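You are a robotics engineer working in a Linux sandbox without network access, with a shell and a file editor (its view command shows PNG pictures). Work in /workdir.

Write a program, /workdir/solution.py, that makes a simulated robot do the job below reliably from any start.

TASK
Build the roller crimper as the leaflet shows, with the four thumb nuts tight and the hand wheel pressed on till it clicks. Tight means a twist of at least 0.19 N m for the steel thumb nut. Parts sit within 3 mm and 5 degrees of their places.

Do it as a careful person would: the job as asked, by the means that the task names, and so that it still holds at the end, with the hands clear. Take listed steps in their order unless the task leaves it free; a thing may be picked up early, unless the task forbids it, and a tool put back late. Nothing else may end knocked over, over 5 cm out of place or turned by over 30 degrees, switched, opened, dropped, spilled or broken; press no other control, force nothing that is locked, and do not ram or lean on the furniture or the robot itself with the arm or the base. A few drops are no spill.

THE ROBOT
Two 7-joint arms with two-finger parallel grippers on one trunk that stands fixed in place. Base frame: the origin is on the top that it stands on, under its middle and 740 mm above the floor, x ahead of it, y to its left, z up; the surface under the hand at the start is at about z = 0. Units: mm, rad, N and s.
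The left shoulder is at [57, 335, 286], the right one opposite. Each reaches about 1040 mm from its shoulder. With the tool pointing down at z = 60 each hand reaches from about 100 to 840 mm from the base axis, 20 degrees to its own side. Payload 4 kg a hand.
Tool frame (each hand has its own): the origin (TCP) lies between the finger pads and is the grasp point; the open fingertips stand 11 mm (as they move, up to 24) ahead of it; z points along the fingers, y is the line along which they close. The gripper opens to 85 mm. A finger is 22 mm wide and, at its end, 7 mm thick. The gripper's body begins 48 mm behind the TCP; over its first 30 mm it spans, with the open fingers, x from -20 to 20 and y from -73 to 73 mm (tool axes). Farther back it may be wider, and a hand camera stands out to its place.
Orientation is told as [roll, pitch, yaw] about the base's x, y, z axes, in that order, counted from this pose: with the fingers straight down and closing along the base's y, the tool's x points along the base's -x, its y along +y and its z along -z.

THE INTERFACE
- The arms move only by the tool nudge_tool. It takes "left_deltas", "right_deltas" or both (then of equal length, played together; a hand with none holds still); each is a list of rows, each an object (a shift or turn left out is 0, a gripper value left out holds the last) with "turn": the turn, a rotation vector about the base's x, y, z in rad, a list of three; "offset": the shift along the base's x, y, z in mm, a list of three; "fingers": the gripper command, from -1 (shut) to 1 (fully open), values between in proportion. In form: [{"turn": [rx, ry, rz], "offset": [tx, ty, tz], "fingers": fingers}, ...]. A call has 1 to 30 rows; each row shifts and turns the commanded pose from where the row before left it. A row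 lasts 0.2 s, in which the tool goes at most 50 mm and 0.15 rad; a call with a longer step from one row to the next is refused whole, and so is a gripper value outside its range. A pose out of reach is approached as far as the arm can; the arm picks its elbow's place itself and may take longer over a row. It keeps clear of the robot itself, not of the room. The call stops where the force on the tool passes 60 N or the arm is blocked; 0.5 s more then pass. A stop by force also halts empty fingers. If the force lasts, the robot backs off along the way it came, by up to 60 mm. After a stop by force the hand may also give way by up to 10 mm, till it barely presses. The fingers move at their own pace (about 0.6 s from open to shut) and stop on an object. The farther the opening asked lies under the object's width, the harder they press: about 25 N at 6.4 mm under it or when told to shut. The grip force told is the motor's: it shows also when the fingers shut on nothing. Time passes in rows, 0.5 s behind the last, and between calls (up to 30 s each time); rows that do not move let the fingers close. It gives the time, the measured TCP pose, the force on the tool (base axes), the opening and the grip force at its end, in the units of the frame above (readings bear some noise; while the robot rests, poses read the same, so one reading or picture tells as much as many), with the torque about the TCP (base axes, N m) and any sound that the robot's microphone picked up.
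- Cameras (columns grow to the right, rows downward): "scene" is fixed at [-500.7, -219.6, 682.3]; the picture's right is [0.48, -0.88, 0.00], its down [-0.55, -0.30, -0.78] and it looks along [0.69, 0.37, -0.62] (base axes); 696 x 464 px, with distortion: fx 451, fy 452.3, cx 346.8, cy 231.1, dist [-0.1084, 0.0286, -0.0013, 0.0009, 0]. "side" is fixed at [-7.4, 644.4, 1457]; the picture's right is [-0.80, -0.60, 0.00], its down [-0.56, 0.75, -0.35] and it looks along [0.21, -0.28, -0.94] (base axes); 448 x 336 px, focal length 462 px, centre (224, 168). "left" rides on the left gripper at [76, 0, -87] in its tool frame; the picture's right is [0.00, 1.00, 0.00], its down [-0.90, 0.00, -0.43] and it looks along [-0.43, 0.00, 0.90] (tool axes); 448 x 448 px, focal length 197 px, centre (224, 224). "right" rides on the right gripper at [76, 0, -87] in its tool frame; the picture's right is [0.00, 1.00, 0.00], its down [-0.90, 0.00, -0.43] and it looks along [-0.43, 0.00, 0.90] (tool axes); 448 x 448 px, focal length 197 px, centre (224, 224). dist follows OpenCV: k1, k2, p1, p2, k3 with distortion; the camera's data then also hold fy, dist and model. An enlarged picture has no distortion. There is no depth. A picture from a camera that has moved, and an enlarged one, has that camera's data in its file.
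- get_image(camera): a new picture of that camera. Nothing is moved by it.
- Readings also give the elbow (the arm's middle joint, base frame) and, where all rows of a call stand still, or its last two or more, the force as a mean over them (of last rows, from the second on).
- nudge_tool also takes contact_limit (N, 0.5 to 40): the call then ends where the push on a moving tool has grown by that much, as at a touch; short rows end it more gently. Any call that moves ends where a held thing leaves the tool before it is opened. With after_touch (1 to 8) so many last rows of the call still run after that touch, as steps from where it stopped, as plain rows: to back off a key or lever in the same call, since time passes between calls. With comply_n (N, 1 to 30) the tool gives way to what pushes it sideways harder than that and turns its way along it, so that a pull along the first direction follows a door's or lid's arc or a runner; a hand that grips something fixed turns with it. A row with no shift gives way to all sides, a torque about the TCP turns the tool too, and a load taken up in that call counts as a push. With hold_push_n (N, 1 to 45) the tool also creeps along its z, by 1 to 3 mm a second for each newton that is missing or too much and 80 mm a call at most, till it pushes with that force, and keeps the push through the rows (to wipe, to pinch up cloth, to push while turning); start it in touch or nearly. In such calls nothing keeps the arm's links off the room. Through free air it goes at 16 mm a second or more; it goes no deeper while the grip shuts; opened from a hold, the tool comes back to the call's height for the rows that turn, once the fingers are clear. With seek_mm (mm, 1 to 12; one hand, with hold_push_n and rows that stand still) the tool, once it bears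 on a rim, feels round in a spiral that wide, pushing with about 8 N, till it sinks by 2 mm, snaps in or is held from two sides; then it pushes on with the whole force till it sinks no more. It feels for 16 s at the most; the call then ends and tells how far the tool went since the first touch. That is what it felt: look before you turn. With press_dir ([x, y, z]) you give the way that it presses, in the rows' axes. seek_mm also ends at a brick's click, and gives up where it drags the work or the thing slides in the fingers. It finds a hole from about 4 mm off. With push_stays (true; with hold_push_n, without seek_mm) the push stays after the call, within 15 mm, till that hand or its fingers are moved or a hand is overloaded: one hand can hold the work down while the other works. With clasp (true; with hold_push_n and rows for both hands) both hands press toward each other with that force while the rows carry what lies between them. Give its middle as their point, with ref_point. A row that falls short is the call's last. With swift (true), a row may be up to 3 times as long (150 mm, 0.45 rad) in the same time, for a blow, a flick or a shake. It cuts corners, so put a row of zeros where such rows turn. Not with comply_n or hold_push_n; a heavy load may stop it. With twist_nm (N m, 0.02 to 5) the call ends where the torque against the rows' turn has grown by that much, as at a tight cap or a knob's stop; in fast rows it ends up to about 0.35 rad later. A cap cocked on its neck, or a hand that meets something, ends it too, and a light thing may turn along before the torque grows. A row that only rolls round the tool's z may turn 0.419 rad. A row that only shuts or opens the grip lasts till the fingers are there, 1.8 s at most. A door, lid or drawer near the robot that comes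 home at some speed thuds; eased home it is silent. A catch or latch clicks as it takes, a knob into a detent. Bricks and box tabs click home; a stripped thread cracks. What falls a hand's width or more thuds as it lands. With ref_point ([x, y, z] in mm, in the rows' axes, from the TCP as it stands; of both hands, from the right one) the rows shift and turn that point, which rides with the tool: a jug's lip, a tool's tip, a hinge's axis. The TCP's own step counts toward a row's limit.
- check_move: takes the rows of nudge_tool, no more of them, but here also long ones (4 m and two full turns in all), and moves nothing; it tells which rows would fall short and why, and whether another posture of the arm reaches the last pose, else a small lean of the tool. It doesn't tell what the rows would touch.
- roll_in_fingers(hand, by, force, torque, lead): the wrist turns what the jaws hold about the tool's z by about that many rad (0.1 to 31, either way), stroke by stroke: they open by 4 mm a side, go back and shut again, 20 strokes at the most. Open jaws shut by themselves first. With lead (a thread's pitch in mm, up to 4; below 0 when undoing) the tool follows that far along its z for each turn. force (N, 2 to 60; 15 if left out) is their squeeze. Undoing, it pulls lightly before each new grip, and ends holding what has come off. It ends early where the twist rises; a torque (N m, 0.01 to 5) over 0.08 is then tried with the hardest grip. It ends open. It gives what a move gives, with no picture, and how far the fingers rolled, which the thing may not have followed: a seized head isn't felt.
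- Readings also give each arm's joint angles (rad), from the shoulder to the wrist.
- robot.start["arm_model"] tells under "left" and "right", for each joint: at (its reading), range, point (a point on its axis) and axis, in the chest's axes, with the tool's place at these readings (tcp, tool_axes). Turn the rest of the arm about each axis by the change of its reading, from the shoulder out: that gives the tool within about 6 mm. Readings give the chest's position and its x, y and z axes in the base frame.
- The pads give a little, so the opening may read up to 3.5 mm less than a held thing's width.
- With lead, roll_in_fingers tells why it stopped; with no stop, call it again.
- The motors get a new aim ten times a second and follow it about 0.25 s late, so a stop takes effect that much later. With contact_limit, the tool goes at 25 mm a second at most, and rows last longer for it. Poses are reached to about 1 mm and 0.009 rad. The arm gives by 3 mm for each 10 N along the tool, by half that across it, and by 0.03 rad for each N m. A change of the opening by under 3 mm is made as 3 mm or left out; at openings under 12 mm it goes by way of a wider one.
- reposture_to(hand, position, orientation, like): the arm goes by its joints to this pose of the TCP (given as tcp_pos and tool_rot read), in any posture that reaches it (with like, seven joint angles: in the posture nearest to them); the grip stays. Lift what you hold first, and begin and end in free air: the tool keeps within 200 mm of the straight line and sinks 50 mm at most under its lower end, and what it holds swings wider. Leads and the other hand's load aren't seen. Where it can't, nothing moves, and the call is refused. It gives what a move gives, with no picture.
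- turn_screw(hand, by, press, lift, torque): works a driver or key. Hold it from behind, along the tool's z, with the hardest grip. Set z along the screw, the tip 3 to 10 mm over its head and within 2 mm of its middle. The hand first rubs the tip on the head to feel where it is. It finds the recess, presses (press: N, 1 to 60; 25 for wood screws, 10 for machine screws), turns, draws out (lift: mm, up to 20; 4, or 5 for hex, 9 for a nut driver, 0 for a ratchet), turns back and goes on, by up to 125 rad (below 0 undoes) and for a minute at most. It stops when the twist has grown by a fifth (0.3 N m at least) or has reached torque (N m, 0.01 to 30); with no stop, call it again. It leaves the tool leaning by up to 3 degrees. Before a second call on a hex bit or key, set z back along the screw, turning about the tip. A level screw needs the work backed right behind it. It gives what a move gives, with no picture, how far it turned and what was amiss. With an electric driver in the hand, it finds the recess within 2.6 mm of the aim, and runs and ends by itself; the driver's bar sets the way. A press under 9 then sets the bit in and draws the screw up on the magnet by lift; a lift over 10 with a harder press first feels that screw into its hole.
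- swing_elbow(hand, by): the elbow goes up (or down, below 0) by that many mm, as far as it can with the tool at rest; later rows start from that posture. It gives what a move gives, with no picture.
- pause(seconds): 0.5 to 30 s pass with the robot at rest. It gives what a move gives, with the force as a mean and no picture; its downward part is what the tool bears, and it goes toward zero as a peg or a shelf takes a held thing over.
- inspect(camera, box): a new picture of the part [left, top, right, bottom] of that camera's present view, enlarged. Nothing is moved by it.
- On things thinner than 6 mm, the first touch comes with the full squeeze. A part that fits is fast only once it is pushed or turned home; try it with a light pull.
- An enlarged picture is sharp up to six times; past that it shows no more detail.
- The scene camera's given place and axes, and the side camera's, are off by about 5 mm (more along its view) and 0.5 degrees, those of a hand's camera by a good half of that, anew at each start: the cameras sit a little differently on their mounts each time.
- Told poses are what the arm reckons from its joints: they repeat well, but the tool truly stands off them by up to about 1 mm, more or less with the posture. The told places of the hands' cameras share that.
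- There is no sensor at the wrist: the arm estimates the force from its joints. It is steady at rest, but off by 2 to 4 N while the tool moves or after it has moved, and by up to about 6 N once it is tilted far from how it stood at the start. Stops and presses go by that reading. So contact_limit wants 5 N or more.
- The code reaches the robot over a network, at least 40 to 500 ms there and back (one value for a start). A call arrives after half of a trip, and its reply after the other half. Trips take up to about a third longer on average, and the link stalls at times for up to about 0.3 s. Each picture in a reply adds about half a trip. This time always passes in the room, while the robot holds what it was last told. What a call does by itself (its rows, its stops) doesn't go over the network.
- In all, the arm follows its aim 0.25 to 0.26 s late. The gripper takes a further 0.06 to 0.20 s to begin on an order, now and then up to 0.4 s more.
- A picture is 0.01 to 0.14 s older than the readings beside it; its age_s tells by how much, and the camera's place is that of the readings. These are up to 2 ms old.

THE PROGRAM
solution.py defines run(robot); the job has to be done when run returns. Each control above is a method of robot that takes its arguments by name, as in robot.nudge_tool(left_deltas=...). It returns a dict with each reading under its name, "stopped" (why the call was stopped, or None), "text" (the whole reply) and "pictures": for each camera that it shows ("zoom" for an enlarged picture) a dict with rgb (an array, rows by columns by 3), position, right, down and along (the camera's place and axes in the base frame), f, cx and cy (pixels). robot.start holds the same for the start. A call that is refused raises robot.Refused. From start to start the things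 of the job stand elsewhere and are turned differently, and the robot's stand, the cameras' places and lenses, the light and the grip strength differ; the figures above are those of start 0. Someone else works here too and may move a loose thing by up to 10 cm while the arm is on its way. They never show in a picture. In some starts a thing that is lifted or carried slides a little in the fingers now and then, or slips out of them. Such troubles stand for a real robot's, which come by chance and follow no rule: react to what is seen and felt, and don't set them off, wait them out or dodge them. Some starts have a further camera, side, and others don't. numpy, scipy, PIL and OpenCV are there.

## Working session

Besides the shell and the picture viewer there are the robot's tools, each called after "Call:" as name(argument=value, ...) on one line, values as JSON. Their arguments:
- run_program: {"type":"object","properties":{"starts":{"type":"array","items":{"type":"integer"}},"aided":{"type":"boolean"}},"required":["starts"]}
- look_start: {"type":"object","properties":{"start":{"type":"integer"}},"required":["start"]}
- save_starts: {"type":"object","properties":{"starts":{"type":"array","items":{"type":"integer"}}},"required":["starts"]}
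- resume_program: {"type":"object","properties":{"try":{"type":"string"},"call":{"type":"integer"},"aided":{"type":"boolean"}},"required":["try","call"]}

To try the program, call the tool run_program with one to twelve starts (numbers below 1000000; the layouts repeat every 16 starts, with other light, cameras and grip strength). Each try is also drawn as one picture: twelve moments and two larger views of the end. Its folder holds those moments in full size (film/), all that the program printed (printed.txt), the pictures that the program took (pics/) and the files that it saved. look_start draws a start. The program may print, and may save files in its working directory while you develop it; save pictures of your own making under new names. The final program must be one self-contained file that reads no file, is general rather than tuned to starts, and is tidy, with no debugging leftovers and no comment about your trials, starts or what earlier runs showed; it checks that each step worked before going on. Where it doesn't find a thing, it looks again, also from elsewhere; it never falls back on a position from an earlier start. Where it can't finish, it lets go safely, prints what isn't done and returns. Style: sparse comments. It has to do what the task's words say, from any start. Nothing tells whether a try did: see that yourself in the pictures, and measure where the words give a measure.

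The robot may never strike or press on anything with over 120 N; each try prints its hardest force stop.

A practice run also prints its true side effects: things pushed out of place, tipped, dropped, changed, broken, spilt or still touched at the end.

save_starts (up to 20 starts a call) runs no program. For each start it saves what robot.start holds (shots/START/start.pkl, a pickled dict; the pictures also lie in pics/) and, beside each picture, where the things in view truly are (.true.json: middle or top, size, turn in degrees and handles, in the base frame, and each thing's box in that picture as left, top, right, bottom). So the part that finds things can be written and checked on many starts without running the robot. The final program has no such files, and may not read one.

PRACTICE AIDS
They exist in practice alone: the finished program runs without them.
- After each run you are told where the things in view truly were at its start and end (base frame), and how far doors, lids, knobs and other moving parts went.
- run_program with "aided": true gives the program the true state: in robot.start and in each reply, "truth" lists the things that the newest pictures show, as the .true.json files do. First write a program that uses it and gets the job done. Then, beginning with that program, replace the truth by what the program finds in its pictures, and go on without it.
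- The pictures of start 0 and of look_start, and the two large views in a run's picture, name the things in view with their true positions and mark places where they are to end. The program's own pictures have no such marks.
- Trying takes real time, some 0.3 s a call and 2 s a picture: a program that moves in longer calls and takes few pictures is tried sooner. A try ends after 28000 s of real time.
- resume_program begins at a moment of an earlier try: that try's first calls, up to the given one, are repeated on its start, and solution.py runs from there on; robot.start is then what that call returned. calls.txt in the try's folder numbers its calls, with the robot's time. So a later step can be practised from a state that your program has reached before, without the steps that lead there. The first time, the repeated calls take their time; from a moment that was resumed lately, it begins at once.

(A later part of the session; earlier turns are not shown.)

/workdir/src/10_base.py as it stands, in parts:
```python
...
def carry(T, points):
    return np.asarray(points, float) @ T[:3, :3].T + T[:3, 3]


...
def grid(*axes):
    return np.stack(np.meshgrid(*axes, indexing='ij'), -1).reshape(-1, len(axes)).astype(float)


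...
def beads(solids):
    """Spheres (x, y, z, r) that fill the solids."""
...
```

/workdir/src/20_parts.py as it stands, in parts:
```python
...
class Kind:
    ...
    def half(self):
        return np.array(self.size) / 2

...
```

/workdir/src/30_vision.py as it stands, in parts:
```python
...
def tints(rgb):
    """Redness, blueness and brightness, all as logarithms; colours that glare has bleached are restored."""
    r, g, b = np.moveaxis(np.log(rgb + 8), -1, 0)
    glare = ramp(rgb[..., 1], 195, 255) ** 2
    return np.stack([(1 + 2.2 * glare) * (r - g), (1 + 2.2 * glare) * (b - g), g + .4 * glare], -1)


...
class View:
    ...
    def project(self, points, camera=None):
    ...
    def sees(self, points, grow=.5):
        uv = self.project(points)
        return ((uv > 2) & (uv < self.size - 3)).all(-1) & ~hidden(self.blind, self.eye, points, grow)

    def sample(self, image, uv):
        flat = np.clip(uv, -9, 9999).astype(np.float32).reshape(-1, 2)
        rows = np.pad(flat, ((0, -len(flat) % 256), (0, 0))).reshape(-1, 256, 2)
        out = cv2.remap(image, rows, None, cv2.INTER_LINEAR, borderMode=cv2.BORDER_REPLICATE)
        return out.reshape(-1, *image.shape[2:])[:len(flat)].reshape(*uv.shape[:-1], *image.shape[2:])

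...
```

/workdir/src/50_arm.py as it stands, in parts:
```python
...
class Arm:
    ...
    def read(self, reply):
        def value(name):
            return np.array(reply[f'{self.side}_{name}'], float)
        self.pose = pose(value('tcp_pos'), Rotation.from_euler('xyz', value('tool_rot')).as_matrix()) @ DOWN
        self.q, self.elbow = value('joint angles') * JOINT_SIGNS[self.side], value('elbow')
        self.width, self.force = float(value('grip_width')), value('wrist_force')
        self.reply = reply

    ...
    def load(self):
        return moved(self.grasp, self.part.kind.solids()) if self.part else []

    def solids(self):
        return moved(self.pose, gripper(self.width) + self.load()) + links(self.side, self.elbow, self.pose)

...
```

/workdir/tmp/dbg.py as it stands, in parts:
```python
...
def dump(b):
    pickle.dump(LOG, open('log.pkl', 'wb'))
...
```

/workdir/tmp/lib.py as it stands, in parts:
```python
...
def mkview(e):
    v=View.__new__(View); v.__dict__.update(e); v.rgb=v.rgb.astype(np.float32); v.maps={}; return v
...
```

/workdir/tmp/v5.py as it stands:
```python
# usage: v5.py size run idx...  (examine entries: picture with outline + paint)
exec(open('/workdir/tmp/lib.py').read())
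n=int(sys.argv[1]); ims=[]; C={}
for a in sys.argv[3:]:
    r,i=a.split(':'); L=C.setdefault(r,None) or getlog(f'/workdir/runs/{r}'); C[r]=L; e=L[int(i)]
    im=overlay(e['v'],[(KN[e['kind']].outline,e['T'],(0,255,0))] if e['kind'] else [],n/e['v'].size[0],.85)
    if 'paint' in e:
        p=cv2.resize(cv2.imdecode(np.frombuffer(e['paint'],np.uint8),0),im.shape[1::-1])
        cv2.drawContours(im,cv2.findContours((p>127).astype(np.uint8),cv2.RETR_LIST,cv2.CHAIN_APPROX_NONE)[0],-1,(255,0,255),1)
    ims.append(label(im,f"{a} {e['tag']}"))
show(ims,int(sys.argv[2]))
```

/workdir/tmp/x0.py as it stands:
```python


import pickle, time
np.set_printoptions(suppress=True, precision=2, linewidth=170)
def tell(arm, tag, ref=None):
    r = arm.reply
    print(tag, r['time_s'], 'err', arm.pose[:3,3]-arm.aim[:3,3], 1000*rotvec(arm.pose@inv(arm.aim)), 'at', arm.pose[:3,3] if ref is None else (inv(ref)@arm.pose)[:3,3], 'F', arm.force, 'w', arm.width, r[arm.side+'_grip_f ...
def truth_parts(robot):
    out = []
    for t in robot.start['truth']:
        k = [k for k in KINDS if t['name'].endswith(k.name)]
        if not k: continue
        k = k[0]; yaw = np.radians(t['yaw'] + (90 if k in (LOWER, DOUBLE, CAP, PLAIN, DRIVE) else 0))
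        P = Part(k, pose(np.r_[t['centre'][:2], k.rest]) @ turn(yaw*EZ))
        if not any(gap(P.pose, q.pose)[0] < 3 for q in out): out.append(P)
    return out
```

```bash
cd /workdir; sed -n 118,125p src/20_parts.py; for s in 2 4; do echo "=== $s"; grep -nE "^##|Trying|HARNESS|plan |pass on|examine|FAILED|DONE|claim|set down" runs/026_start$s/log.txt | cut -c1-170 | awk 'NR<=200' ; done | head -230
```

```text
SEATS = {LOWER: block_seats(13), PLAIN: [shift(z=PLATE_TOP + 26)], DOUBLE: block_seats(41),
         DRIVE: [shift(z=PLATE_TOP + 56)], CAP: block_seats(70), BUSH: ring_seats(92), NUT: ring_seats(107),
         WHEEL: [shift(156, 0, PLATE_TOP + 56)], TABLE: [shift(0, -54, PLATE_TOP + 20)],
         STOP: [shift(0, 45, PLATE_TOP + 26)]}


@dataclass(eq=False)
class Part:
=== 2
19:## lower bearing block call 52 t 128.2
20:plan lower bearing block right [ 500. -191.   13.] 0.22 0.0 32.0 True [-0. -0. 82.]
30:## lower bearing block call 72 t 161.3
31:plan lower bearing block left [179. -86.  13.] 0.35 0.0 32.0 True [-0. -0. 82.]
39:## plain roller call 90 t 195.7
40:plan plain roller right [296. 334.  23.] 1.1 0.1 44.5 True [-13.  -1. 125.]
46:HARNESS lets go plain roller seat [369.76 148.85  66.39]
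47:Trying again: let go plain roller seat.
48:## plain roller call 104 t 224.8
51:   examine 32 0.86 0.44 [365.9  150.52  34.48] [0.01 0.   1.  ] askew
52:   examine 33 0.86 0.44 [365.9  150.52  34.48] [0.01 0.   1.  ] askew
53:claim [-0.97 -1.47 -1.52]
54:## double bearing block call 112 t 241.2
55:plan double bearing block left [492. -17.  15.] 0.12 0.0 32.0 True [-0. -0. 82.]
58:HARNESS lets go double bearing block lift [477.49 -15.8  126.14]
59:Trying again: let go double bearing block lift.
60:## double bearing block call 122 t 256.5
64:   examine 38 0.94 0.92 [460.09 -19.96   9.  ] [ 0. -1.  0.] 
65:   examine 39 0.94 0.92 [460.09 -19.96   9.  ] [ 0. -1.  0.] 
66:plan double bearing block left [460. -20.   9.] 6.16 0.0 44.0 False [ 0.  0. 82.]
69:pass on [241.34 -29.74   9.  ] [ 0. -1.  0.]
71:   set down 0.5 291.6 err [0. 0. 0.] [-0.  0. -0.] z 27.3 F [ 0.1  0.3 -0.4] w 30.4 stopped in row 10 (left hand): the force on the tool changed by as much as was aske
72:## double bearing block call 143 t 294.1
73:plan double bearing block left [241. -30.   9.] 2.41 0.7 84.0 True [-60. -35.  82.]
76:pass on [ 265.33 -204.88   15.  ] [0. 0. 1.]
78:   set down 1.8 320.1 err [0. 0. 0.] [-0.  0.  0.] z 23.4 F [-0.9 -0.8  0.2] w 69.8 stopped in row 9 (left hand): the force on the tool changed by as much as was asked
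79:## double bearing block call 158 t 322.8
80:plan double bearing block left [ 265. -205.   15.] 0.08 0.0 32.0 True [-0. -0. 82.]
88:## double bearing block call 174 t 349.0
89:plan double bearing block left [ 237. -325.   15.] 0.92 0.0 32.0 True [-0. -0. 82.]
98:## drive roller call 192 t 381.0
99:plan drive roller left [367. 415.  23.] 0.32 0.0 44.5 True [ -0.   0. 125.]
102:HARNESS lets go drive roller lift [367.52 406.72 175.37]
103:Trying again: let go drive roller lift.
104:## drive roller call 202 t 397.2
108:   examine 56 0.57 0.54 [419.52 345.91  12.98] [-0.16  0.    0.99] askew
109:   examine 57 0.57 0.54 [419.52 345.91  12.98] [-0.16  0.    0.99] askew
112:   examine 60 0.43 0.23 [370.74 514.96  41.64] [-0.53  0.    0.84] askew
113:   examine 61 0.43 0.23 [370.74 514.96  41.64] [-0.53  0.    0.84] askew
117:   examine 65 0.44 0.27 [373.3  509.95  22.89] [-0.53 -0.    0.85] askew
118:   examine 66 0.44 0.27 [373.3  509.95  22.89] [-0.53 -0.    0.85] askew
121:   examine 69 0.64 0.42 [410.95 344.52   9.59] [-0.04 -0.    1.  ] askew
122:   examine 70 0.64 0.42 [410.95 344.52   9.59] [-0.04 -0.    1.  ] askew
123:plan drive roller left [411. 345.  10.] 6.32 0.1 44.5 False [ 13.  -1. 125.]
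126:pass on [119.64 545.97  15.25] [0. 0. 1.]
128:   set down -5.7 493.3 err [0. 0. 0.] [ 0. -0. -0.] z 31.4 F [ 0.5  0.3 -6. ] w 29.2 stopped in row 11 (left hand): the force on the tool changed by as much as was as
129:Trying again: the drive roller needs a new look.
130:## drive roller call 244 t 496.0
134:   examine 75 0.63 0.44 [117.85 519.97   8.92] [-0.07 -0.    1.  ] askew
135:   examine 76 0.63 0.44 [117.85 519.97   8.92] [-0.07 -0.    1.  ] askew
136:plan drive roller left [118. 520.   9.] 7.27 0.2 44.5 False [ -1.  25. 125.]
139:pass on [119.64 545.97  15.25] [0. 0. 1.]
141:   set down -5.7 534.8 err [0. 0. 0.] [ 0.  0. -0.] z 32.1 F [ 1.   0.  -4.4] w 28.9 stopped in row 11 (left hand): the force on the tool changed by as much as was as
142:Trying again: the drive roller needs a new look.
143:## drive roller call 264 t 537.9
147:   examine 81 0.73 0.66 [116.   541.32   7.14] [ 0.07 -0.    1.  ] askew
148:   examine 82 0.73 0.66 [116.   541.32   7.14] [ 0.07 -0.    1.  ] askew
149:plan drive roller left [116. 541.   7.] 7.07 0.2 44.5 False [  1.  25. 125.]
152:pass on [142.49 170.83  15.25] [0. 0. 1.]
156:   set down 9.1 581.5 err [0. 0. 0.] [ 0. -0. -0.] z 46.4 F [ 0.4 -3.9 -4.7] w 28.9 stopped in row 3 (left hand): the force on the tool changed by as much as was aske
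157:Trying again: the drive roller needs a new look.
158:## drive roller call 286 t 584.0
162:   examine 87 0.76 0.8 [141.21 161.69   7.3 ] [ 0.03 -0.    1.  ] askew
163:   examine 88 0.76 0.8 [141.21 161.69   7.3 ] [ 0.03 -0.    1.  ] askew
164:plan drive roller right [141. 162.   7.] 6.82 0.2 44.5 False [ 14. -21. 125.]
167:pass on [142.49 170.83  15.25] [0. 0. 1.]
169:   set down -7.9 623.0 err [0. 0. 0.] [ 0. -0.  0.] z 28.9 F [ 0.2  0.  -2. ] w 28.9 stopped in row 11 (right hand): the force on the tool changed by as much as was a
170:Trying again: the drive roller needs a new look.
171:## drive roller call 306 t 625.7
175:   examine 93 0.71 0.65 [138.23 172.95   9.44] [-0.03 -0.    1.  ] askew
176:   examine 94 0.71 0.65 [138.23 172.95   9.44] [-0.03 -0.    1.  ] askew
177:plan drive roller right [138. 173.   9.] 6.64 0.2 44.5 False [ -1. -25. 125.]
180:pass on [142.49 170.83  15.25] [0. 0. 1.]
182:   set down -6.5 677.8 err [0. 0. 0.] [-0.  0. -0.] z 31.3 F [-0.9  0.4  0.4] w 28.9 stopped in row 11 (right hand): the force on the tool changed by as much as was a
183:Trying again: the drive roller needs a new look.
184:## drive roller call 329 t 680.6
188:   examine 99 0.71 0.68 [137.66 170.92   8.43] [-0.05 -0.    1.  ] askew
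189:   examine 100 0.71 0.68 [137.66 170.92   8.43] [-0.05 -0.    1.  ] askew
190:plan drive roller right [138. 171.   8.] 6.65 0.2 44.5 False [ -0. -25. 125.]
193:pass on [142.49 170.83  15.25] [0. 0. 1.]
195:   set down -6.7 734.9 err [0. 0. 0.] [ 0.  0. -0.] z 31.3 F [ 0.4 -0.6 -3.8] w 28.9 stopped in row 11 (right hand): the force on the tool changed by as much as was a
196:Trying again: the drive roller needs a new look.
197:## drive roller call 352 t 737.7
201:   examine 105 0.72 0.68 [138.2  170.5    8.54] [-0.05  0.    1.  ] askew
202:   examine 106 0.72 0.68 [138.2  170.5    8.54] [-0.05  0.    1.  ] askew
203:plan drive roller right [138. 170.   9.] 6.65 0.2 44.5 False [ -1. -25. 125.]
206:pass on [142.49 170.83  15.25] [0. 0. 1.]
208:   set down -5.4 791.1 err [0. 0. 0.] [ 0.  0. -0.] z 32.0 F [ 0.8 -0.2 -4.8] w 28.9 stopped in row 11 (right hand): the force on the tool changed by as much as was a
209:Trying again: the drive roller needs a new look.
210:## drive roller call 375 t 793.8
214:   examine 111 0.69 0.48 [137.34 170.65   6.58] [0.03 0.   1.  ] askew
215:   examine 112 0.69 0.48 [137.34 170.65   6.58] [0.03 0.   1.  ] askew
216:plan drive roller right [137. 171.   7.] 6.66 0.2 44.5 False [  1. -25. 125.]
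219:pass on [142.49 170.83  15.25] [0. 0. 1.]
221:   set down -8.4 846.8 err [0. 0. 0.] [ 0. -0.  0.] z 29.9 F [ 0.2  0.8 -4.5] w 28.9 stopped in row 11 (right hand): the force on the tool changed by as much as was a
222:Trying again: the drive roller needs a new look.
223:## drive roller call 398 t 849.5
227:   examine 117 0.69 0.66 [140.83 173.05  15.25] [ 0. -0.  1.] 
228:   examine 118 0.69 0.66 [140.83 173.05  15.25] [ 0. -0.  1.] 
229:plan drive roller right [141. 173.  15.] 1.41 0.2 44.5 True [  1. -25. 125.]
237:## bearing cap call 427 t 908.2
238:plan bearing cap left [ 355. -286.   14.] 0.16 0.0 32.0 True [-0. -0. 82.]
246:## bearing cap call 445 t 944.3
247:plan bearing cap right [ 542. -269.   14.] 0.36 0.0 32.0 True [-0. -0. 82.]
255:## spring bush call 462 t 968.2
256:plan spring bush left [227.  49.   8.] 0.01 0.0 30.0 True [-0. -0. 82.]
259:HARNESS lets go spring bush lift [231.58  48.6  115.94]
260:Trying again: let go spring bush lift.
261:## spring bush call 473 t 985.0
265:   examine 138 0.87 0.85 [307.46  34.21  18.  ] [-1. -0. -0.] 
266:   examine 139 0.87 0.85 [307.46  34.21  18.  ] [-1. -0. -0.] 
267:plan spring bush right [307.  34.  18.] 6.89 0.2 30.0 False [-17.  -1.  82.]
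270:pass on [191.48  -4.45   8.  ] [-1. -0.  0.]
272:   set down 0.0 1024.9 err [0. 0. 0.] [ 0. -0. -0.] z 28.4 F [-1.  -0.1  0.8] w 14.8 stopped in row 9 (right hand): the force on the tool changed by as much as was as
273:## spring bush call 494 t 1027.4
274:plan spring bush right [191.  -4.   8.] 4.96 0.55 30.0 True [-25.  44.  82.]
277:pass on [191.48  -4.45   8.  ] [-1. -0.  0.]
279:   set down -0.0 1047.0 err [0. 0. 0.] [ 0. -0.  0.] z 28.9 F [ 0.4 -0.5  1.6] w 14.8 stopped in row 10 (right hand): the force on the tool changed by as much as was 
280:## spring bush call 507 t 1049.5
281:plan spring bush right [191.  -4.   8.] 0.25 0.7 30.0 True [35. 60. 82.]
284:pass on [191.48  -4.45   8.  ] [-1. -0.  0.]
286:   set down -0.5 1064.2 err [0. 0. 0.] [ 0. -0. -0.] z 27.2 F [-1.  -0.1  2.4] w 14.8 stopped in row 10 (right hand): the force on the tool changed by as much as was 
287:## spring bush call 519 t 1067.0
288:plan spring bush right [191.  -4.   8.] 0.25 0.7 30.0 True [35. 60. 82.]
291:pass on [191.48  -4.45   8.  ] [-1. -0.  0.]
293:   set down -0.3 1081.6 err [0. 0. 0.] [-0.  0. -0.] z 26.9 F [-1.4  0.   1.8] w 14.8 stopped in row 10 (right hand): the force on the tool changed by as much as was 
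294:## spring bush call 531 t 1084.3
295:plan spring bush right [191.  -4.   8.] 0.25 0.7 30.0 True [35. 60. 82.]
298:pass on [191.48  -4.45   8.  ] [-1. -0.  0.]
300:   set down -0.3 1098.7 err [0. 0. 0.] [-0.  0. -0.] z 27.1 F [-1.2  1.   1.7] w 14.8 stopped in row 10 (right hand): the force on the tool changed by as much as was 
301:## spring bush call 543 t 1101.4
302:plan spring bush right [191.  -4.   8.] 0.25 0.7 30.0 True [35. 60. 82.]
305:pass on [191.48  -4.45   8.  ] [-1. -0.  0.]
307:   set down -0.5 1115.9 err [0. 0. 0.] [-0.  0.  0.] z 27.0 F [-0.3  0.   2.8] w 14.8 stopped in row 9 (right hand): the force on the tool changed by as much as was a
308:## spring bush call 555 t 1118.4
309:plan spring bush right [191.  -4.   8.] 0.25 0.7 30.0 True [35. 60. 82.]
312:pass on [191.48  -4.45   8.  ] [-1. -0.  0.]
314:   set down -0.4 1133.0 err [0. 0. 0.] [-0. -0. -0.] z 26.9 F [-1.5  0.4  1.6] w 14.8 stopped in row 10 (right hand): the force on the tool changed by as much as was 
315:## spring bush call 567 t 1135.5
316:plan spring bush right [191.  -4.   8.] 0.25 0.7 30.0 True [35. 60. 82.]
319:pass on [191.48  -4.45   8.  ] [-1. -0.  0.]
321:   set down -0.1 1150.0 err [0. 0. 0.] [-0.  0. -0.] z 27.7 F [-0.8 -2.9  2.2] w 14.8 stopped in row 10 (right hand): the force on the tool changed by as much as was 
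322:## spring bush call 579 t 1152.7
323:plan spring bush right [191.  -4.   8.] 0.25 0.7 30.0 True [35. 60. 82.]
326:pass on [191.48  -4.45   8.  ] [-1. -0.  0.]
328:   set down 0.2 1167.3 err [0. 0. 0.] [-0.  0. -0.] z 27.8 F [0.4 0.4 2.3] w 14.8 stopped in row 9 (right hand): the force on the tool changed by as much as was asked
329:## spring bush call 591 t 1170.3
330:plan spring bush right [191.  -4.   8.] 0.25 0.7 30.0 True [35. 60. 82.]
333:pass on [191.48  -4.45   8.  ] [-1. -0.  0.]
335:   set down 0.3 1184.8 err [0. 0. 0.] [ 0. -0.  0.] z 27.5 F [-0.7 -0.8  3.5] w 14.8 stopped in row 9 (right hand): the force on the tool changed by as much as was as
336:## spring bush call 603 t 1187.3
337:plan spring bush right [191.  -4.   8.] 0.25 0.7 30.0 True [35. 60. 82.]
340:pass on [191.48  -4.45   8.  ] [-1. -0.  0.]
342:   set down -0.2 1201.8 err [0. 0. 0.] [-0.  0.  0.] z 26.8 F [1.5 0.3 2.4] w 14.8 stopped in row 9 (right hand): the force on the tool changed by as much as was aske
343:## spring bush call 615 t 1204.3
344:plan spring bush right [191.  -4.   8.] 0.25 0.7 30.0 True [35. 60. 82.]
347:pass on [191.48  -4.45   8.  ] [-1. -0.  0.]
349:   set down 0.2 1218.8 err [0. 0. 0.] [ 0. -0. -0.] z 27.8 F [-1.7  1.1  2.1] w 14.8 stopped in row 9 (right hand): the force on the tool changed by as much as was as
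350:## spring bush call 627 t 1221.3
351:plan spring bush right [191.  -4.   8.] 0.25 0.7 30.0 True [35. 60. 82.]
354:pass on [191.48  -4.45   8.  ] [-1. -0.  0.]
356:   set down -0.5 1236.1 err [0. 0. 0.] [ 0.  0. -0.] z 28.3 F [ 0.2 -0.1  1.8] w 14.8 stopped in row 10 (right hand): the force on the tool changed by as much as was 
357:## spring bush call 639 t 1238.8
358:plan spring bush right [191.  -4.   8.] 0.25 0.7 30.0 True [35. 60. 82.]
361:pass on [191.48  -4.45   8.  ] [-1. -0.  0.]
363:   set down 0.0 1253.5 err [0. 0. 0.] [-0. -0.  0.] z 26.9 F [ 1.2 -0.8  1.8] w 14.8 stopped in row 9 (right hand): the force on the tool changed by as much as was as
364:## spring bush call 651 t 1256.0
365:plan spring bush right [191.  -4.   8.] 0.25 0.7 30.0 True [35. 60. 82.]
368:pass on [191.48  -4.45   8.  ] [-1. -0.  0.]
370:   set down -0.0 1270.6 err [0. 0. 0.] [ 0. -0.  0.] z 27.9 F [-0.9 -0.3  2.3] w 14.8 stopped in row 10 (right hand): the force on the tool changed by as much as was 
371:## spring bush call 663 t 1273.1
372:plan spring bush right [191.  -4.   8.] 0.25 0.7 30.0 True [35. 60. 82.]
375:pass on [191.48  -4.45   8.  ] [-1. -0.  0.]
377:   set down -0.2 1287.7 err [0. 0. 0.] [-0.  0. -0.] z 27.0 F [-0.9  0.3  2.6] w 14.8 stopped in row 9 (right hand): the force on the tool changed by as much as was a
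378:## spring bush call 675 t 1290.4
379:plan spring bush right [191.  -4.   8.] 0.25 0.7 30.0 True [35. 60. 82.]
382:pass on [191.48  -4.45   8.  ] [-1. -0.  0.]
384:   set down -0.2 1305.0 err [0. 0. 0.] [0. 0. 0.] z 27.5 F [ 0.3 -0.1  1.4] w 14.8 stopped in row 10 (right hand): the force on the tool changed by as much as was ask
385:## spring bush call 687 t 1307.7
386:plan spring bush right [191.  -4.   8.] 0.25 0.7 30.0 True [35. 60. 82.]
389:pass on [191.48  -4.45   8.  ] [-1. -0. -0.]
391:   set down -0.1 1322.4 err [0. 0. 0.] [ 0. -0.  0.] z 27.9 F [-1.2  0.3  1.6] w 14.8 stopped in row 10 (right hand): the force on the tool changed by as much as was 
392:## spring bush call 699 t 1325.1
393:plan spring bush right [191.  -4.   8.] 0.25 0.7 30.0 True [35. 60. 82.]
396:pass on [191.48  -4.45   8.  ] [-1. -0.  0.]
398:   set down -0.2 1339.4 err [0. 0. 0.] [0. 0. 0.] z 26.8 F [ 0.  -0.2  2.4] w 14.8 stopped in row 9 (right hand): the force on the tool changed by as much as was aske
399:## spring bush call 711 t 1342.1
400:plan spring bush right [191.  -4.   8.] 0.25 0.7 30.0 True [35. 60. 82.]
403:pass on [191.48  -4.45   8.  ] [-1. -0.  0.]
405:   set down -0.3 1358.2 err [0. 0. 0.] [-0. -0. -0.] z 27.8 F [-0.8  0.2  1.3] w 14.8 stopped in row 10 (right hand): the force on the tool changed by as much as was 
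406:## spring bush call 723 t 1360.8
407:plan spring bush right [191.  -4.   8.] 0.25 0.7 30.0 True [35. 60. 82.]
410:pass on [191.48  -4.45   8.  ] [-1. -0.  0.]
412:   set down -0.0 1375.4 err [0. 0. 0.] [-0.  0.  0.] z 27.6 F [1.2 0.1 2.7] w 14.8 stopped in row 10 (right hand): the force on the tool changed by as much as was ask
413:## spring bush call 735 t 1378.1
414:plan spring bush right [191.  -4.   8.] 0.25 0.7 30.0 True [35. 60. 82.]
417:pass on [191.48  -4.45   8.  ] [-1. -0.  0.]
419:   set down 0.1 1392.6 err [0. 0. 0.] [-0. -0. -0.] z 27.5 F [1.3 0.6 0.9] w 14.8 stopped in row 9 (right hand): the force on the tool changed by as much as was asked
420:## spring bush call 747 t 1395.3
421:plan spring bush right [191.  -4.   8.] 0.25 0.7 30.0 True [35. 60. 82.]
=== 4
13:## lower bearing block call 40 t 114.3
14:plan lower bearing block right [195.  60.  13.] 0.43 0.0 32.0 True [-0. -0. 82.]
17:HARNESS lets go lower bearing block plate [428.83  82.25 188.  ]
18:Trying again: let go lower bearing block plate.
19:## lower bearing block call 49 t 135.3
23:   examine 14 0.3 0.12 [306.64  46.65   3.35] [-0.01  0.98  0.22] askew
24:   examine 15 0.3 0.12 [306.64  46.65   3.35] [-0.01  0.98  0.22] askew
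28:   examine 19 0.38 0.17 [300.11 218.3   21.66] [ 0.92  0.25 -0.29] askew
29:   examine 20 0.38 0.17 [300.11 218.3   21.66] [ 0.92  0.25 -0.29] askew
35:   examine 26 0.46 0.29 [411.6  514.03  20.67] [-0.   -0.08 -1.  ] askew
36:   examine 27 0.46 0.29 [411.6  514.03  20.67] [-0.   -0.08 -1.  ] askew
39:   examine 30 0.52 0.28 [330.88 623.59  40.3 ] [ 0.    0.99 -0.17] askew
40:   examine 31 0.52 0.28 [330.88 623.59  40.3 ] [ 0.    0.99 -0.17] askew
43:   examine 34 0.21 0.12 [140.86 735.77  18.87] [-0.04  0.91 -0.4 ] askew
44:   examine 35 0.21 0.12 [140.86 735.77  18.87] [-0.04  0.91 -0.4 ] askew
48:   examine 39 0.43 0.28 [341.3  606.97   3.52] [0.4  0.92 0.06] askew
49:   examine 40 0.43 0.28 [341.3  606.97   3.52] [0.4  0.92 0.06] askew
53:   examine 44 0.38 0.28 [403.6   17.12   0.97] [-0.07  0.99  0.12] askew
54:   examine 45 0.38 0.28 [403.6   17.12   0.97] [-0.07  0.99  0.12] askew
60:   examine 51 0.68 0.3 [428.91 522.98 144.7 ] [-1.   -0.04 -0.02] askew
61:   examine 52 0.68 0.3 [428.91 522.98 144.7 ] [-1.   -0.04 -0.02] askew
62:plan lower bearing block left [429. 523. 145.] 6.25 0.04 32.0 False [-0.  3. 82.]
64:Trying again: the lower bearing block could not be picked up where it lay.
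65:## lower bearing block call 123 t 452.8
69:   examine 57 0.39 0.17 [395.74 588.69   1.76] [-0.85  0.53  0.  ] askew
70:   examine 58 0.39 0.17 [395.74 588.69   1.76] [-0.85  0.53  0.  ] askew
74:   examine 62 0.38 0.18 [423.64 282.43   7.11] [0.94 0.33 0.05] askew
75:   examine 63 0.38 0.18 [423.64 282.43   7.11] [0.94 0.33 0.05] askew
```

```bash
cd /workdir; sed -n 19,36p runs/026_start4/log.txt | cut -c1-200; grep -nE "^##|Trying|HARNESS|plan |pass on|FAILED|DONE|claim|set down" runs/026_start4/log.txt | cut -c1-140 | sed -n 8,75p; python3 tmp/v5.py 448 3 026_start4:12 026_start4:13 026_start4:14 026_start4:15 026_start4:16 026_start4:17
```

```text
## lower bearing block call 49 t 135.3
   overview 11 [[295.0, 239.0], [296.0, 64.0]]
   wide 12 [295.57  64.44  13.  ] 0
   wide 13 [295.57  64.44  13.  ] 0
   examine 14 0.3 0.12 [306.64  46.65   3.35] [-0.01  0.98  0.22] askew
   examine 15 0.3 0.12 [306.64  46.65   3.35] [-0.01  0.98  0.22] askew
   overview 16 [[295.0, 239.0]]
   wide 17 [295.19 238.57  13.  ] 0
   wide 18 [295.19 238.57  13.  ] 0
   examine 19 0.38 0.17 [300.11 218.3   21.66] [ 0.92  0.25 -0.29] askew
   examine 20 0.38 0.17 [300.11 218.3   21.66] [ 0.92  0.25 -0.29] askew
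   overview 21 []
   overview 22 []
   overview 23 [[141.0, 728.0], [293.0, 637.0], [384.0, 630.0]]
   wide 24 [383.82 629.76  13.  ] 0
   wide 25 [383.82 629.76  13.  ] 1
   examine 26 0.46 0.29 [411.6  514.03  20.67] [-0.   -0.08 -1.  ] askew
   examine 27 0.46 0.29 [411.6  514.03  20.67] [-0.   -0.08 -1.  ] askew
65:## lower bearing block call 123 t 452.8
127:plan lower bearing block left [ 131. -212.   13.] 7.27 0.0 32.0 True [-0. -0. 82.]
130:Trying again: the lower bearing block could not be picked up where it lay.
131:## lower bearing block call 231 t 942.0
137:plan lower bearing block left [ 172. -254.   13.] 7.25 0.0 32.0 True [ 0. -0. 82.]
145:## lower bearing block call 255 t 979.9
146:Trying again: the lower bearing block is out of reach.
147:## lower bearing block call 255 t 979.9
165:plan lower bearing block right [460.  54.  19.] 6.2 0.02 32.0 False [ 0. -2. 82.]
169:Trying again: the lower bearing block slipped out of the fingers.
170:## lower bearing block call 293 t 1094.5
179:plan lower bearing block left [458.  47.  20.] 6.14 0.0 32.0 False [ 0. -0. 82.]
182:pass on [237.93 -11.02  13.  ] [0. 0. 1.]
186:   set down 3.5 1146.9 err [0. 0. 0.] [ 0.  0. -0.] z 37.8 F [-1.3  1.8  4.1] w 18.0 stopped in row 4 (left hand): the force on the tool
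187:Trying again: the lower bearing block needs a new look.
188:## lower bearing block call 323 t 1149.7
194:plan lower bearing block right [237. -14.  13.] 0.17 0.0 32.0 True [ 0. -0. 82.]
202:## plain roller call 347 t 1191.1
203:plan plain roller left [379. 337.  23.] 2.79 0.0 44.5 True [ -0.   0. 125.]
216:## double bearing block call 366 t 1231.4
217:plan double bearing block right [ 583. -186.   15.] 0.26 0.0 32.0 True [-0. -0. 82.]
220:HARNESS lets go double bearing block plate [330.28 183.94 189.37]
221:Trying again: let go double bearing block plate.
222:## double bearing block call 377 t 1252.9
248:plan double bearing block right [ 548. -314.   15.] 0.35 0.0 32.0 True [-0. -0. 82.]
256:## double bearing block call 436 t 1464.3
257:Trying again: the double bearing block is out of reach.
258:## double bearing block call 436 t 1464.3
288:Trying again: the double bearing block is out of reach.
289:## double bearing block call 483 t 1682.6
295:Trying again: the double bearing block is out of reach.
296:## double bearing block call 490 t 1692.6
308:Trying again: the double bearing block is out of reach.
311:    try: work(); print('DONE')
319:FAILED Trouble('the double bearing block could not be fitted')
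```

View /workdir/tmp/a.png

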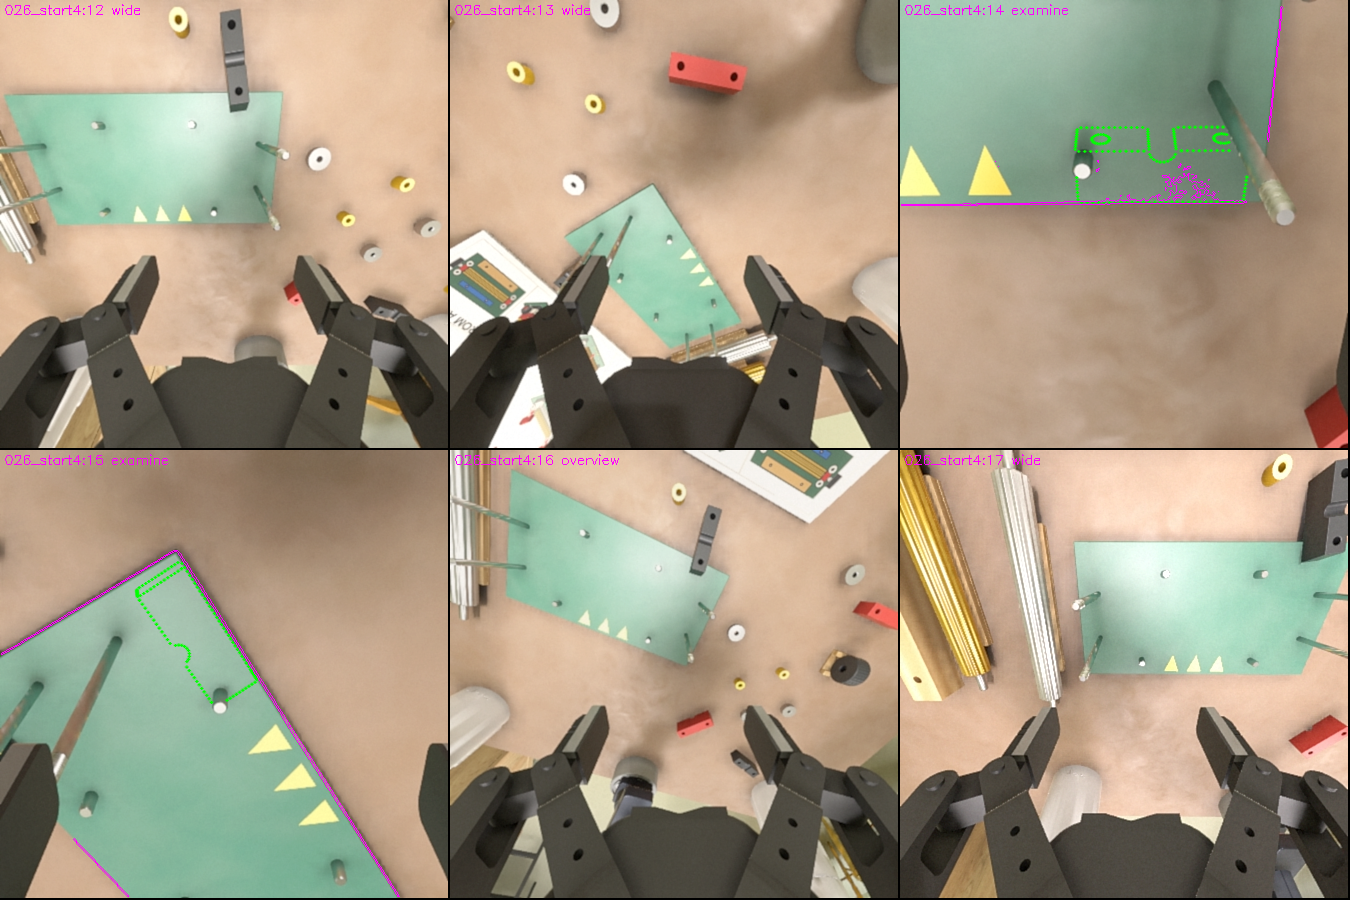

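```bash
cd /workdir; cat > tmp/c1.py <<'EOF'
exec(open('/workdir/tmp/lib.py').read())
import os
rows={}
for r in sorted(glob.glob('/workdir/runs/02[56]_*')):
    if not os.path.exists(r+'/log.pkl'): continue
    try: L=pickle.load(open(r+'/log.pkl','rb'))
    except Exception as e: print(r,e); continue
    acc={}
    for e in L:
        if e['tag'] not in('fitted','plate') or e['info'][0]<.7: continue
        v=mkview(dict(e['view'],rgb=cv2.imdecode(np.frombuffer(L[e['src']]['png'],np.uint8),1)))
        t=tints(cv2.GaussianBlur(v.rgb,(0,0),.8))-v.table
        if e['tag']=='plate':
            p=carry(e['T'],grid(np.arange(-100,101,10),np.r_[-35,-30,25,30,60,68],[10])); n='plate'
        else:
            k=KN[e['kind']]; n=k.name
            p=carry(e['T'],beads(k.solids()[:1])[:,:3]) if k.form!='ring' else carry(e['T'],[(6*np.cos(a),6*np.sin(a),k.half[2]) for a in range(12)])
            if k.form!='ring': p=np.vstack([p+d for d in grid((-3,0,3),(-3,0,3),[0])])
        p=p[v.sees(p,3)]
        if len(p): acc.setdefault(n,[]).append(v.sample(t,v.project(p)))
    rows[r[-11:]]={n:np.vstack(a) for n,a in acc.items()}
pickle.dump(rows,open('/workdir/tmp/c1.pkl','wb'))
for r,d in rows.items():
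    s=r
    for n in ('plate','lower bearing block','double bearing block','thumb nut','plain roller'):
        if n in d:
            q=np.percentile(d[n],[10,50,90],axis=0); s+=' | %s a %5.2f %5.2f %5.2f b %5.2f l %5.2f'%(n[:3],*q[:,0],q[1,1],q[1,2])
    print(s)
EOF
python3 tmp/c1.py
```

```text
/025_start0 | pla a -0.54 -0.49 -0.41 b  0.02 l  0.09 | low a -0.20 -0.19 -0.12 b  0.18 l -0.35 | dou a -0.21 -0.19 -0.15 b  0.15 l  0.84
/025_start1 | pla a -0.57 -0.48 -0.39 b  0.06 l  0.17 | low a -0.21 -0.19 -0.14 b  0.15 l -0.62 | dou a -0.22 -0.19 -0.13 b  0.17 l  0.95
025_start10 | pla a -0.55 -0.47 -0.38 b  0.05 l  0.22 | low a -0.18 -0.16 -0.13 b  0.17 l -0.24 | dou a -0.18 -0.17 -0.13 b  0.14 l  0.93
025_start11 | pla a -0.54 -0.46 -0.37 b  0.06 l  0.23 | low a -0.19 -0.18 -0.12 b  0.17 l -0.34 | dou a -0.22 -0.22 -0.13 b  0.18 l  1.07 | thu a -0.25 -0.25 -0.16 b  0.24 l  1.23 | pla a -0.21 -0.19 -0.17 b  0.11 l  0.67
025_start12 | pla a -0.53 -0.47 -0.40 b  0.03 l -0.18 | low a -0.19 -0.18 -0.11 b  0.18 l -0.42 | dou a -0.25 -0.22 -0.14 b  0.21 l  1.00 | thu a -0.22 -0.18 -0.16 b  0.14 l  0.72 | pla a -0.20 -0.19 -0.17 b  0.11 l  0.52
025_start13 | pla a -0.52 -0.44 -0.34 b  0.06 l  0.26 | low a -0.20 -0.17 -0.09 b  0.14 l -0.48 | dou a -0.23 -0.21 -0.11 b  0.04 l  0.93 | thu a -0.23 -0.23 -0.23 b  0.22 l  0.96
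025_start14 | pla a -0.56 -0.48 -0.39 b  0.04 l  0.06 | low a -0.17 -0.16 -0.12 b  0.17 l -0.41 | dou a -0.19 -0.15 -0.12 b  0.08 l  0.84 | thu a -0.19 -0.18 -0.16 b  0.16 l  0.76
/025_start3 | low a -0.18 -0.17 -0.14 b  0.19 l -0.23
/025_start4 | pla a -0.56 -0.46 -0.34 b  0.05 l  0.19 | low a -0.18 -0.18 -0.13 b  0.17 l -0.54 | dou a -0.19 -0.14 -0.12 b  0.09 l  0.62 | thu a -0.20 -0.17 -0.16 b  0.17 l  0.68
/025_start6 | pla a -0.54 -0.47 -0.38 b  0.03 l  0.03 | low a -0.19 -0.19 -0.12 b  0.16 l -0.09 | dou a -0.19 -0.19 -0.13 b  0.13 l  0.81
/025_start7 | pla a -0.55 -0.46 -0.36 b  0.06 l  0.21 | low a -0.20 -0.18 -0.13 b  0.18 l -0.26 | dou a -0.24 -0.18 -0.14 b  0.08 l  0.78 | thu a -0.24 -0.20 -0.13 b  0.22 l  0.87
/025_start9 | pla a -0.53 -0.47 -0.38 b  0.03 l  0.03 | low a -0.19 -0.18 -0.13 b  0.17 l -0.33 | dou a -0.26 -0.15 -0.11 b  0.05 l  0.94 | thu a -0.26 -0.26 -0.14 b  0.26 l  1.01 | pla a -0.24 -0.21 -0.17 b  0.09 l  0.55
/026_start1 | pla a -0.58 -0.50 -0.42 b  0.06 l  0.31 | low a -0.21 -0.19 -0.14 b  0.15 l -0.66
/026_start2 | pla a -0.52 -0.44 -0.34 b  0.06 l  0.25 | low a -0.17 -0.17 -0.14 b  0.17 l -0.50 | dou a -0.26 -0.17 -0.14 b  0.08 l  0.56
/026_start4 | pla a -0.55 -0.46 -0.36 b  0.05 l  0.23 | low a -0.18 -0.17 -0.15 b  0.16 l -0.61 | dou a -0.21 -0.18 -0.12 b  0.07 l  0.83
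/026_start5 | pla a -0.55 -0.46 -0.38 b  0.06 l  0.27 | low a -0.19 -0.18 -0.14 b  0.19 l -0.19 | dou a -0.28 -0.18 -0.12 b  0.11 l  0.61 | pla a -0.22 -0.20 -0.19 b  0.14 l  0.83
/026_start7 | low a -0.20 -0.18 -0.06 b  0.12 l -0.34
/026_start9 | pla a -0.54 -0.47 -0.38 b  0.04 l  0.03 | low a -0.19 -0.18 -0.08 b  0.16 l -0.33 | dou a -0.26 -0.16 -0.11 b  0.05 l  1.00 | thu a -0.26 -0.17 -0.14 b  0.11 l  0.53 | pla a -0.23 -0.21 -0.18 b  0.09 l  0.52
```

```bash
cd /workdir; sed -n 222,247p runs/026_start4/log.txt | cut -c1-160; sed -n 256,308p runs/026_start4/log.txt | cut -c1-160
```

```text
## double bearing block call 377 t 1252.9
   overview 169 [[401.0, 233.0]]
   wide 170 [400.57 232.79  15.  ] 0
   wide 171 [400.57 232.79  15.  ] 0
   examine 172 0.4 0.23 [394.31 225.19   5.41] [-0.08  0.98 -0.2 ] askew
   examine 173 0.4 0.23 [394.31 225.19   5.41] [-0.08  0.98 -0.2 ] askew
   overview 174 [[378.0, 349.0], [-40.0, 210.0]]
   wide 175 [378.18 349.08  15.  ] 0
   wide 176 [378.18 349.08  15.  ] 3
   examine 177 0.44 0.23 [373.26 355.23  41.45] [ 0.87  0.49 -0.01] askew
   examine 178 0.44 0.23 [373.26 355.23  41.45] [ 0.87  0.49 -0.01] askew
   overview 179 [[-40.0, 210.0], [398.0, 145.0]]
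   wide 180 [398.47 144.83  15.  ] 1
   wide 181 [361.45 138.53  98.5 ] 0
   examine 182 0.45 0.19 [350.3  147.1   84.28] [-0.71  0.44  0.54] askew
   examine 183 0.45 0.19 [350.3  147.1   84.28] [-0.71  0.44  0.54] askew
   wide 184 [-39.62 210.31  15.  ] 1
   wide 185 [113.07 210.84 142.77] 0
   examine 186 0.29 0.02 [114.04 221.05 140.37] [-0.23 -0.97 -0.1 ] askew
   examine 187 0.29 0.02 [114.04 221.05 140.37] [-0.23 -0.97 -0.1 ] askew
   overview 188 []
   overview 189 [[298.0, 618.0], [381.0, 618.0], [311.0, 172.0], [436.0, 97.0]]
   wide 190 [311.49 172.22  15.  ] 1
   wide 191 [323.97 180.58  13.81] 0
   examine 192 0.95 0.95 [334.4  182.16  25.01] [0. 0. 1.] 
   examine 193 0.95 0.95 [334.4  182.16  25.01] [0. 0. 1.] 
## double bearing block call 436 t 1464.3
Trying again: the double bearing block is out of reach.
## double bearing block call 436 t 1464.3
   overview 199 [[314.0, 48.0]]
   wide 200 [313.63  48.06  15.  ] 0
   wide 201 [313.63  48.06  15.  ] 1
   examine 202 0.47 0.34 [367.17  52.96 105.86] [0.94 0.34 0.07] askew
   examine 203 0.47 0.34 [367.17  52.96 105.86] [0.94 0.34 0.07] askew
   overview 204 [[399.0, 105.0], [396.0, 555.0]]
   wide 205 [398.62 104.96  15.  ] 1
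   wide 206 [361.56  98.53 121.25] 0
   examine 207 0.4 0.11 [355.49 116.25 111.01] [-0.11 -0.88  0.47] askew
   examine 208 0.4 0.11 [355.49 116.25 111.01] [-0.11 -0.88  0.47] askew
   overview 209 [[396.0, 555.0], [398.0, 223.0]]
   wide 210 [397.93 223.18  15.  ] 0
   wide 211 [397.93 223.18  15.  ] 0
   examine 212 0.34 0.23 [394.05 224.57   3.98] [ 0.03  1.   -0.06] askew
   examine 213 0.34 0.23 [394.05 224.57   3.98] [ 0.03  1.   -0.06] askew
   wide 214 [396.46 554.75  15.  ] 1
   wide 215 [373.78 386.53 115.82] 2
   examine 216 0.43 0.19 [334.5  296.57  35.38] [0.59 0.46 0.66] askew
   examine 217 0.43 0.19 [334.5  296.57  35.38] [0.59 0.46 0.66] askew
   overview 218 [[301.0, 122.0]]
   wide 219 [300.8  121.78  15.  ] 1
   wide 220 [369.84  46.13 119.17] 0
   examine 221 0.35 0.27 [354.16  41.08 119.1 ] [-1.    0.01 -0.01] askew
   examine 222 0.35 0.27 [354.16  41.08 119.1 ] [-1.    0.01 -0.01] askew
   overview 223 [[310.0, 172.0], [436.0, 97.0]]
   wide 224 [310.17 172.25  15.  ] 0
   wide 225 [310.17 172.25  15.  ] 1
   examine 226 0.96 0.81 [333.98 182.44  23.94] [0.   0.01 1.  ] askew
   examine 227 0.96 0.81 [333.98 182.44  23.94] [0.   0.01 1.  ] askew
Trying again: the double bearing block is out of reach.
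## double bearing block call 483 t 1682.6
   overview 228 [[398.0, 79.0], [336.0, 181.0]]
   wide 229 [336.43 181.44  15.  ] 1
   wide 230 [335.08 177.16  24.38] 0
   examine 231 0.94 0.93 [334.47 182.27  24.99] [0. 0. 1.] 
   examine 232 0.94 0.93 [334.47 182.27  24.99] [0. 0. 1.] 
Trying again: the double bearing block is out of reach.
## double bearing block call 490 t 1692.6
   overview 233 []
   overview 234 [[398.0, 149.0]]
   wide 235 [397.98 149.48  15.  ] 1
   wide 236 [361.5  141.64  97.38] 1
   examine 237 0.53 0.23 [339.22 172.64  36.74] [-0.06 -0.09  0.99] askew
   examine 238 0.53 0.23 [339.22 172.64  36.74] [-0.06 -0.09  0.99] askew
   overview 239 [[330.0, 176.0]]
   wide 240 [330.02 176.3   15.  ] 1
   wide 241 [333.72 172.33  26.65] 0
   examine 242 0.92 0.93 [334.4  182.15  25.  ] [0. 0. 1.] 
   examine 243 0.92 0.93 [334.4  182.15  25.  ] [0. 0. 1.] 
Trying again: the double bearing block is out of reach.
```

```bash
cd /workdir; python3 tmp/v5.py 448 3 026_start4:169 026_start4:174 026_start4:190 026_start4:191 026_start4:192 026_start4:193
```

```text
(no output)
```

View /workdir/tmp/a.png

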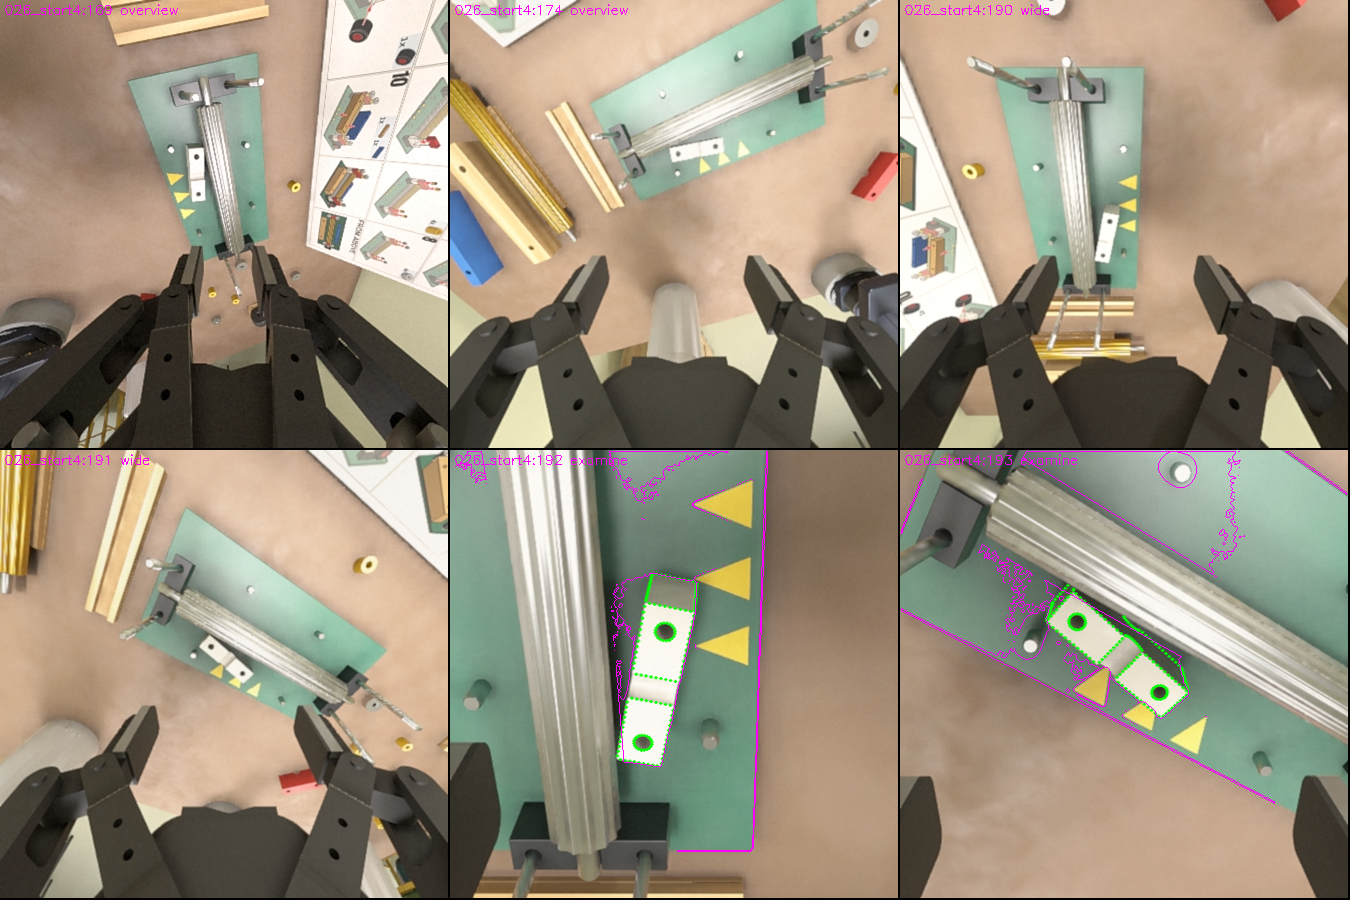

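```bash
cd /workdir; python3 tmp/v5.py 672 2 026_start2:87 026_start2:88 026_start2:56 026_start2:57
```

```text
(no output)
```

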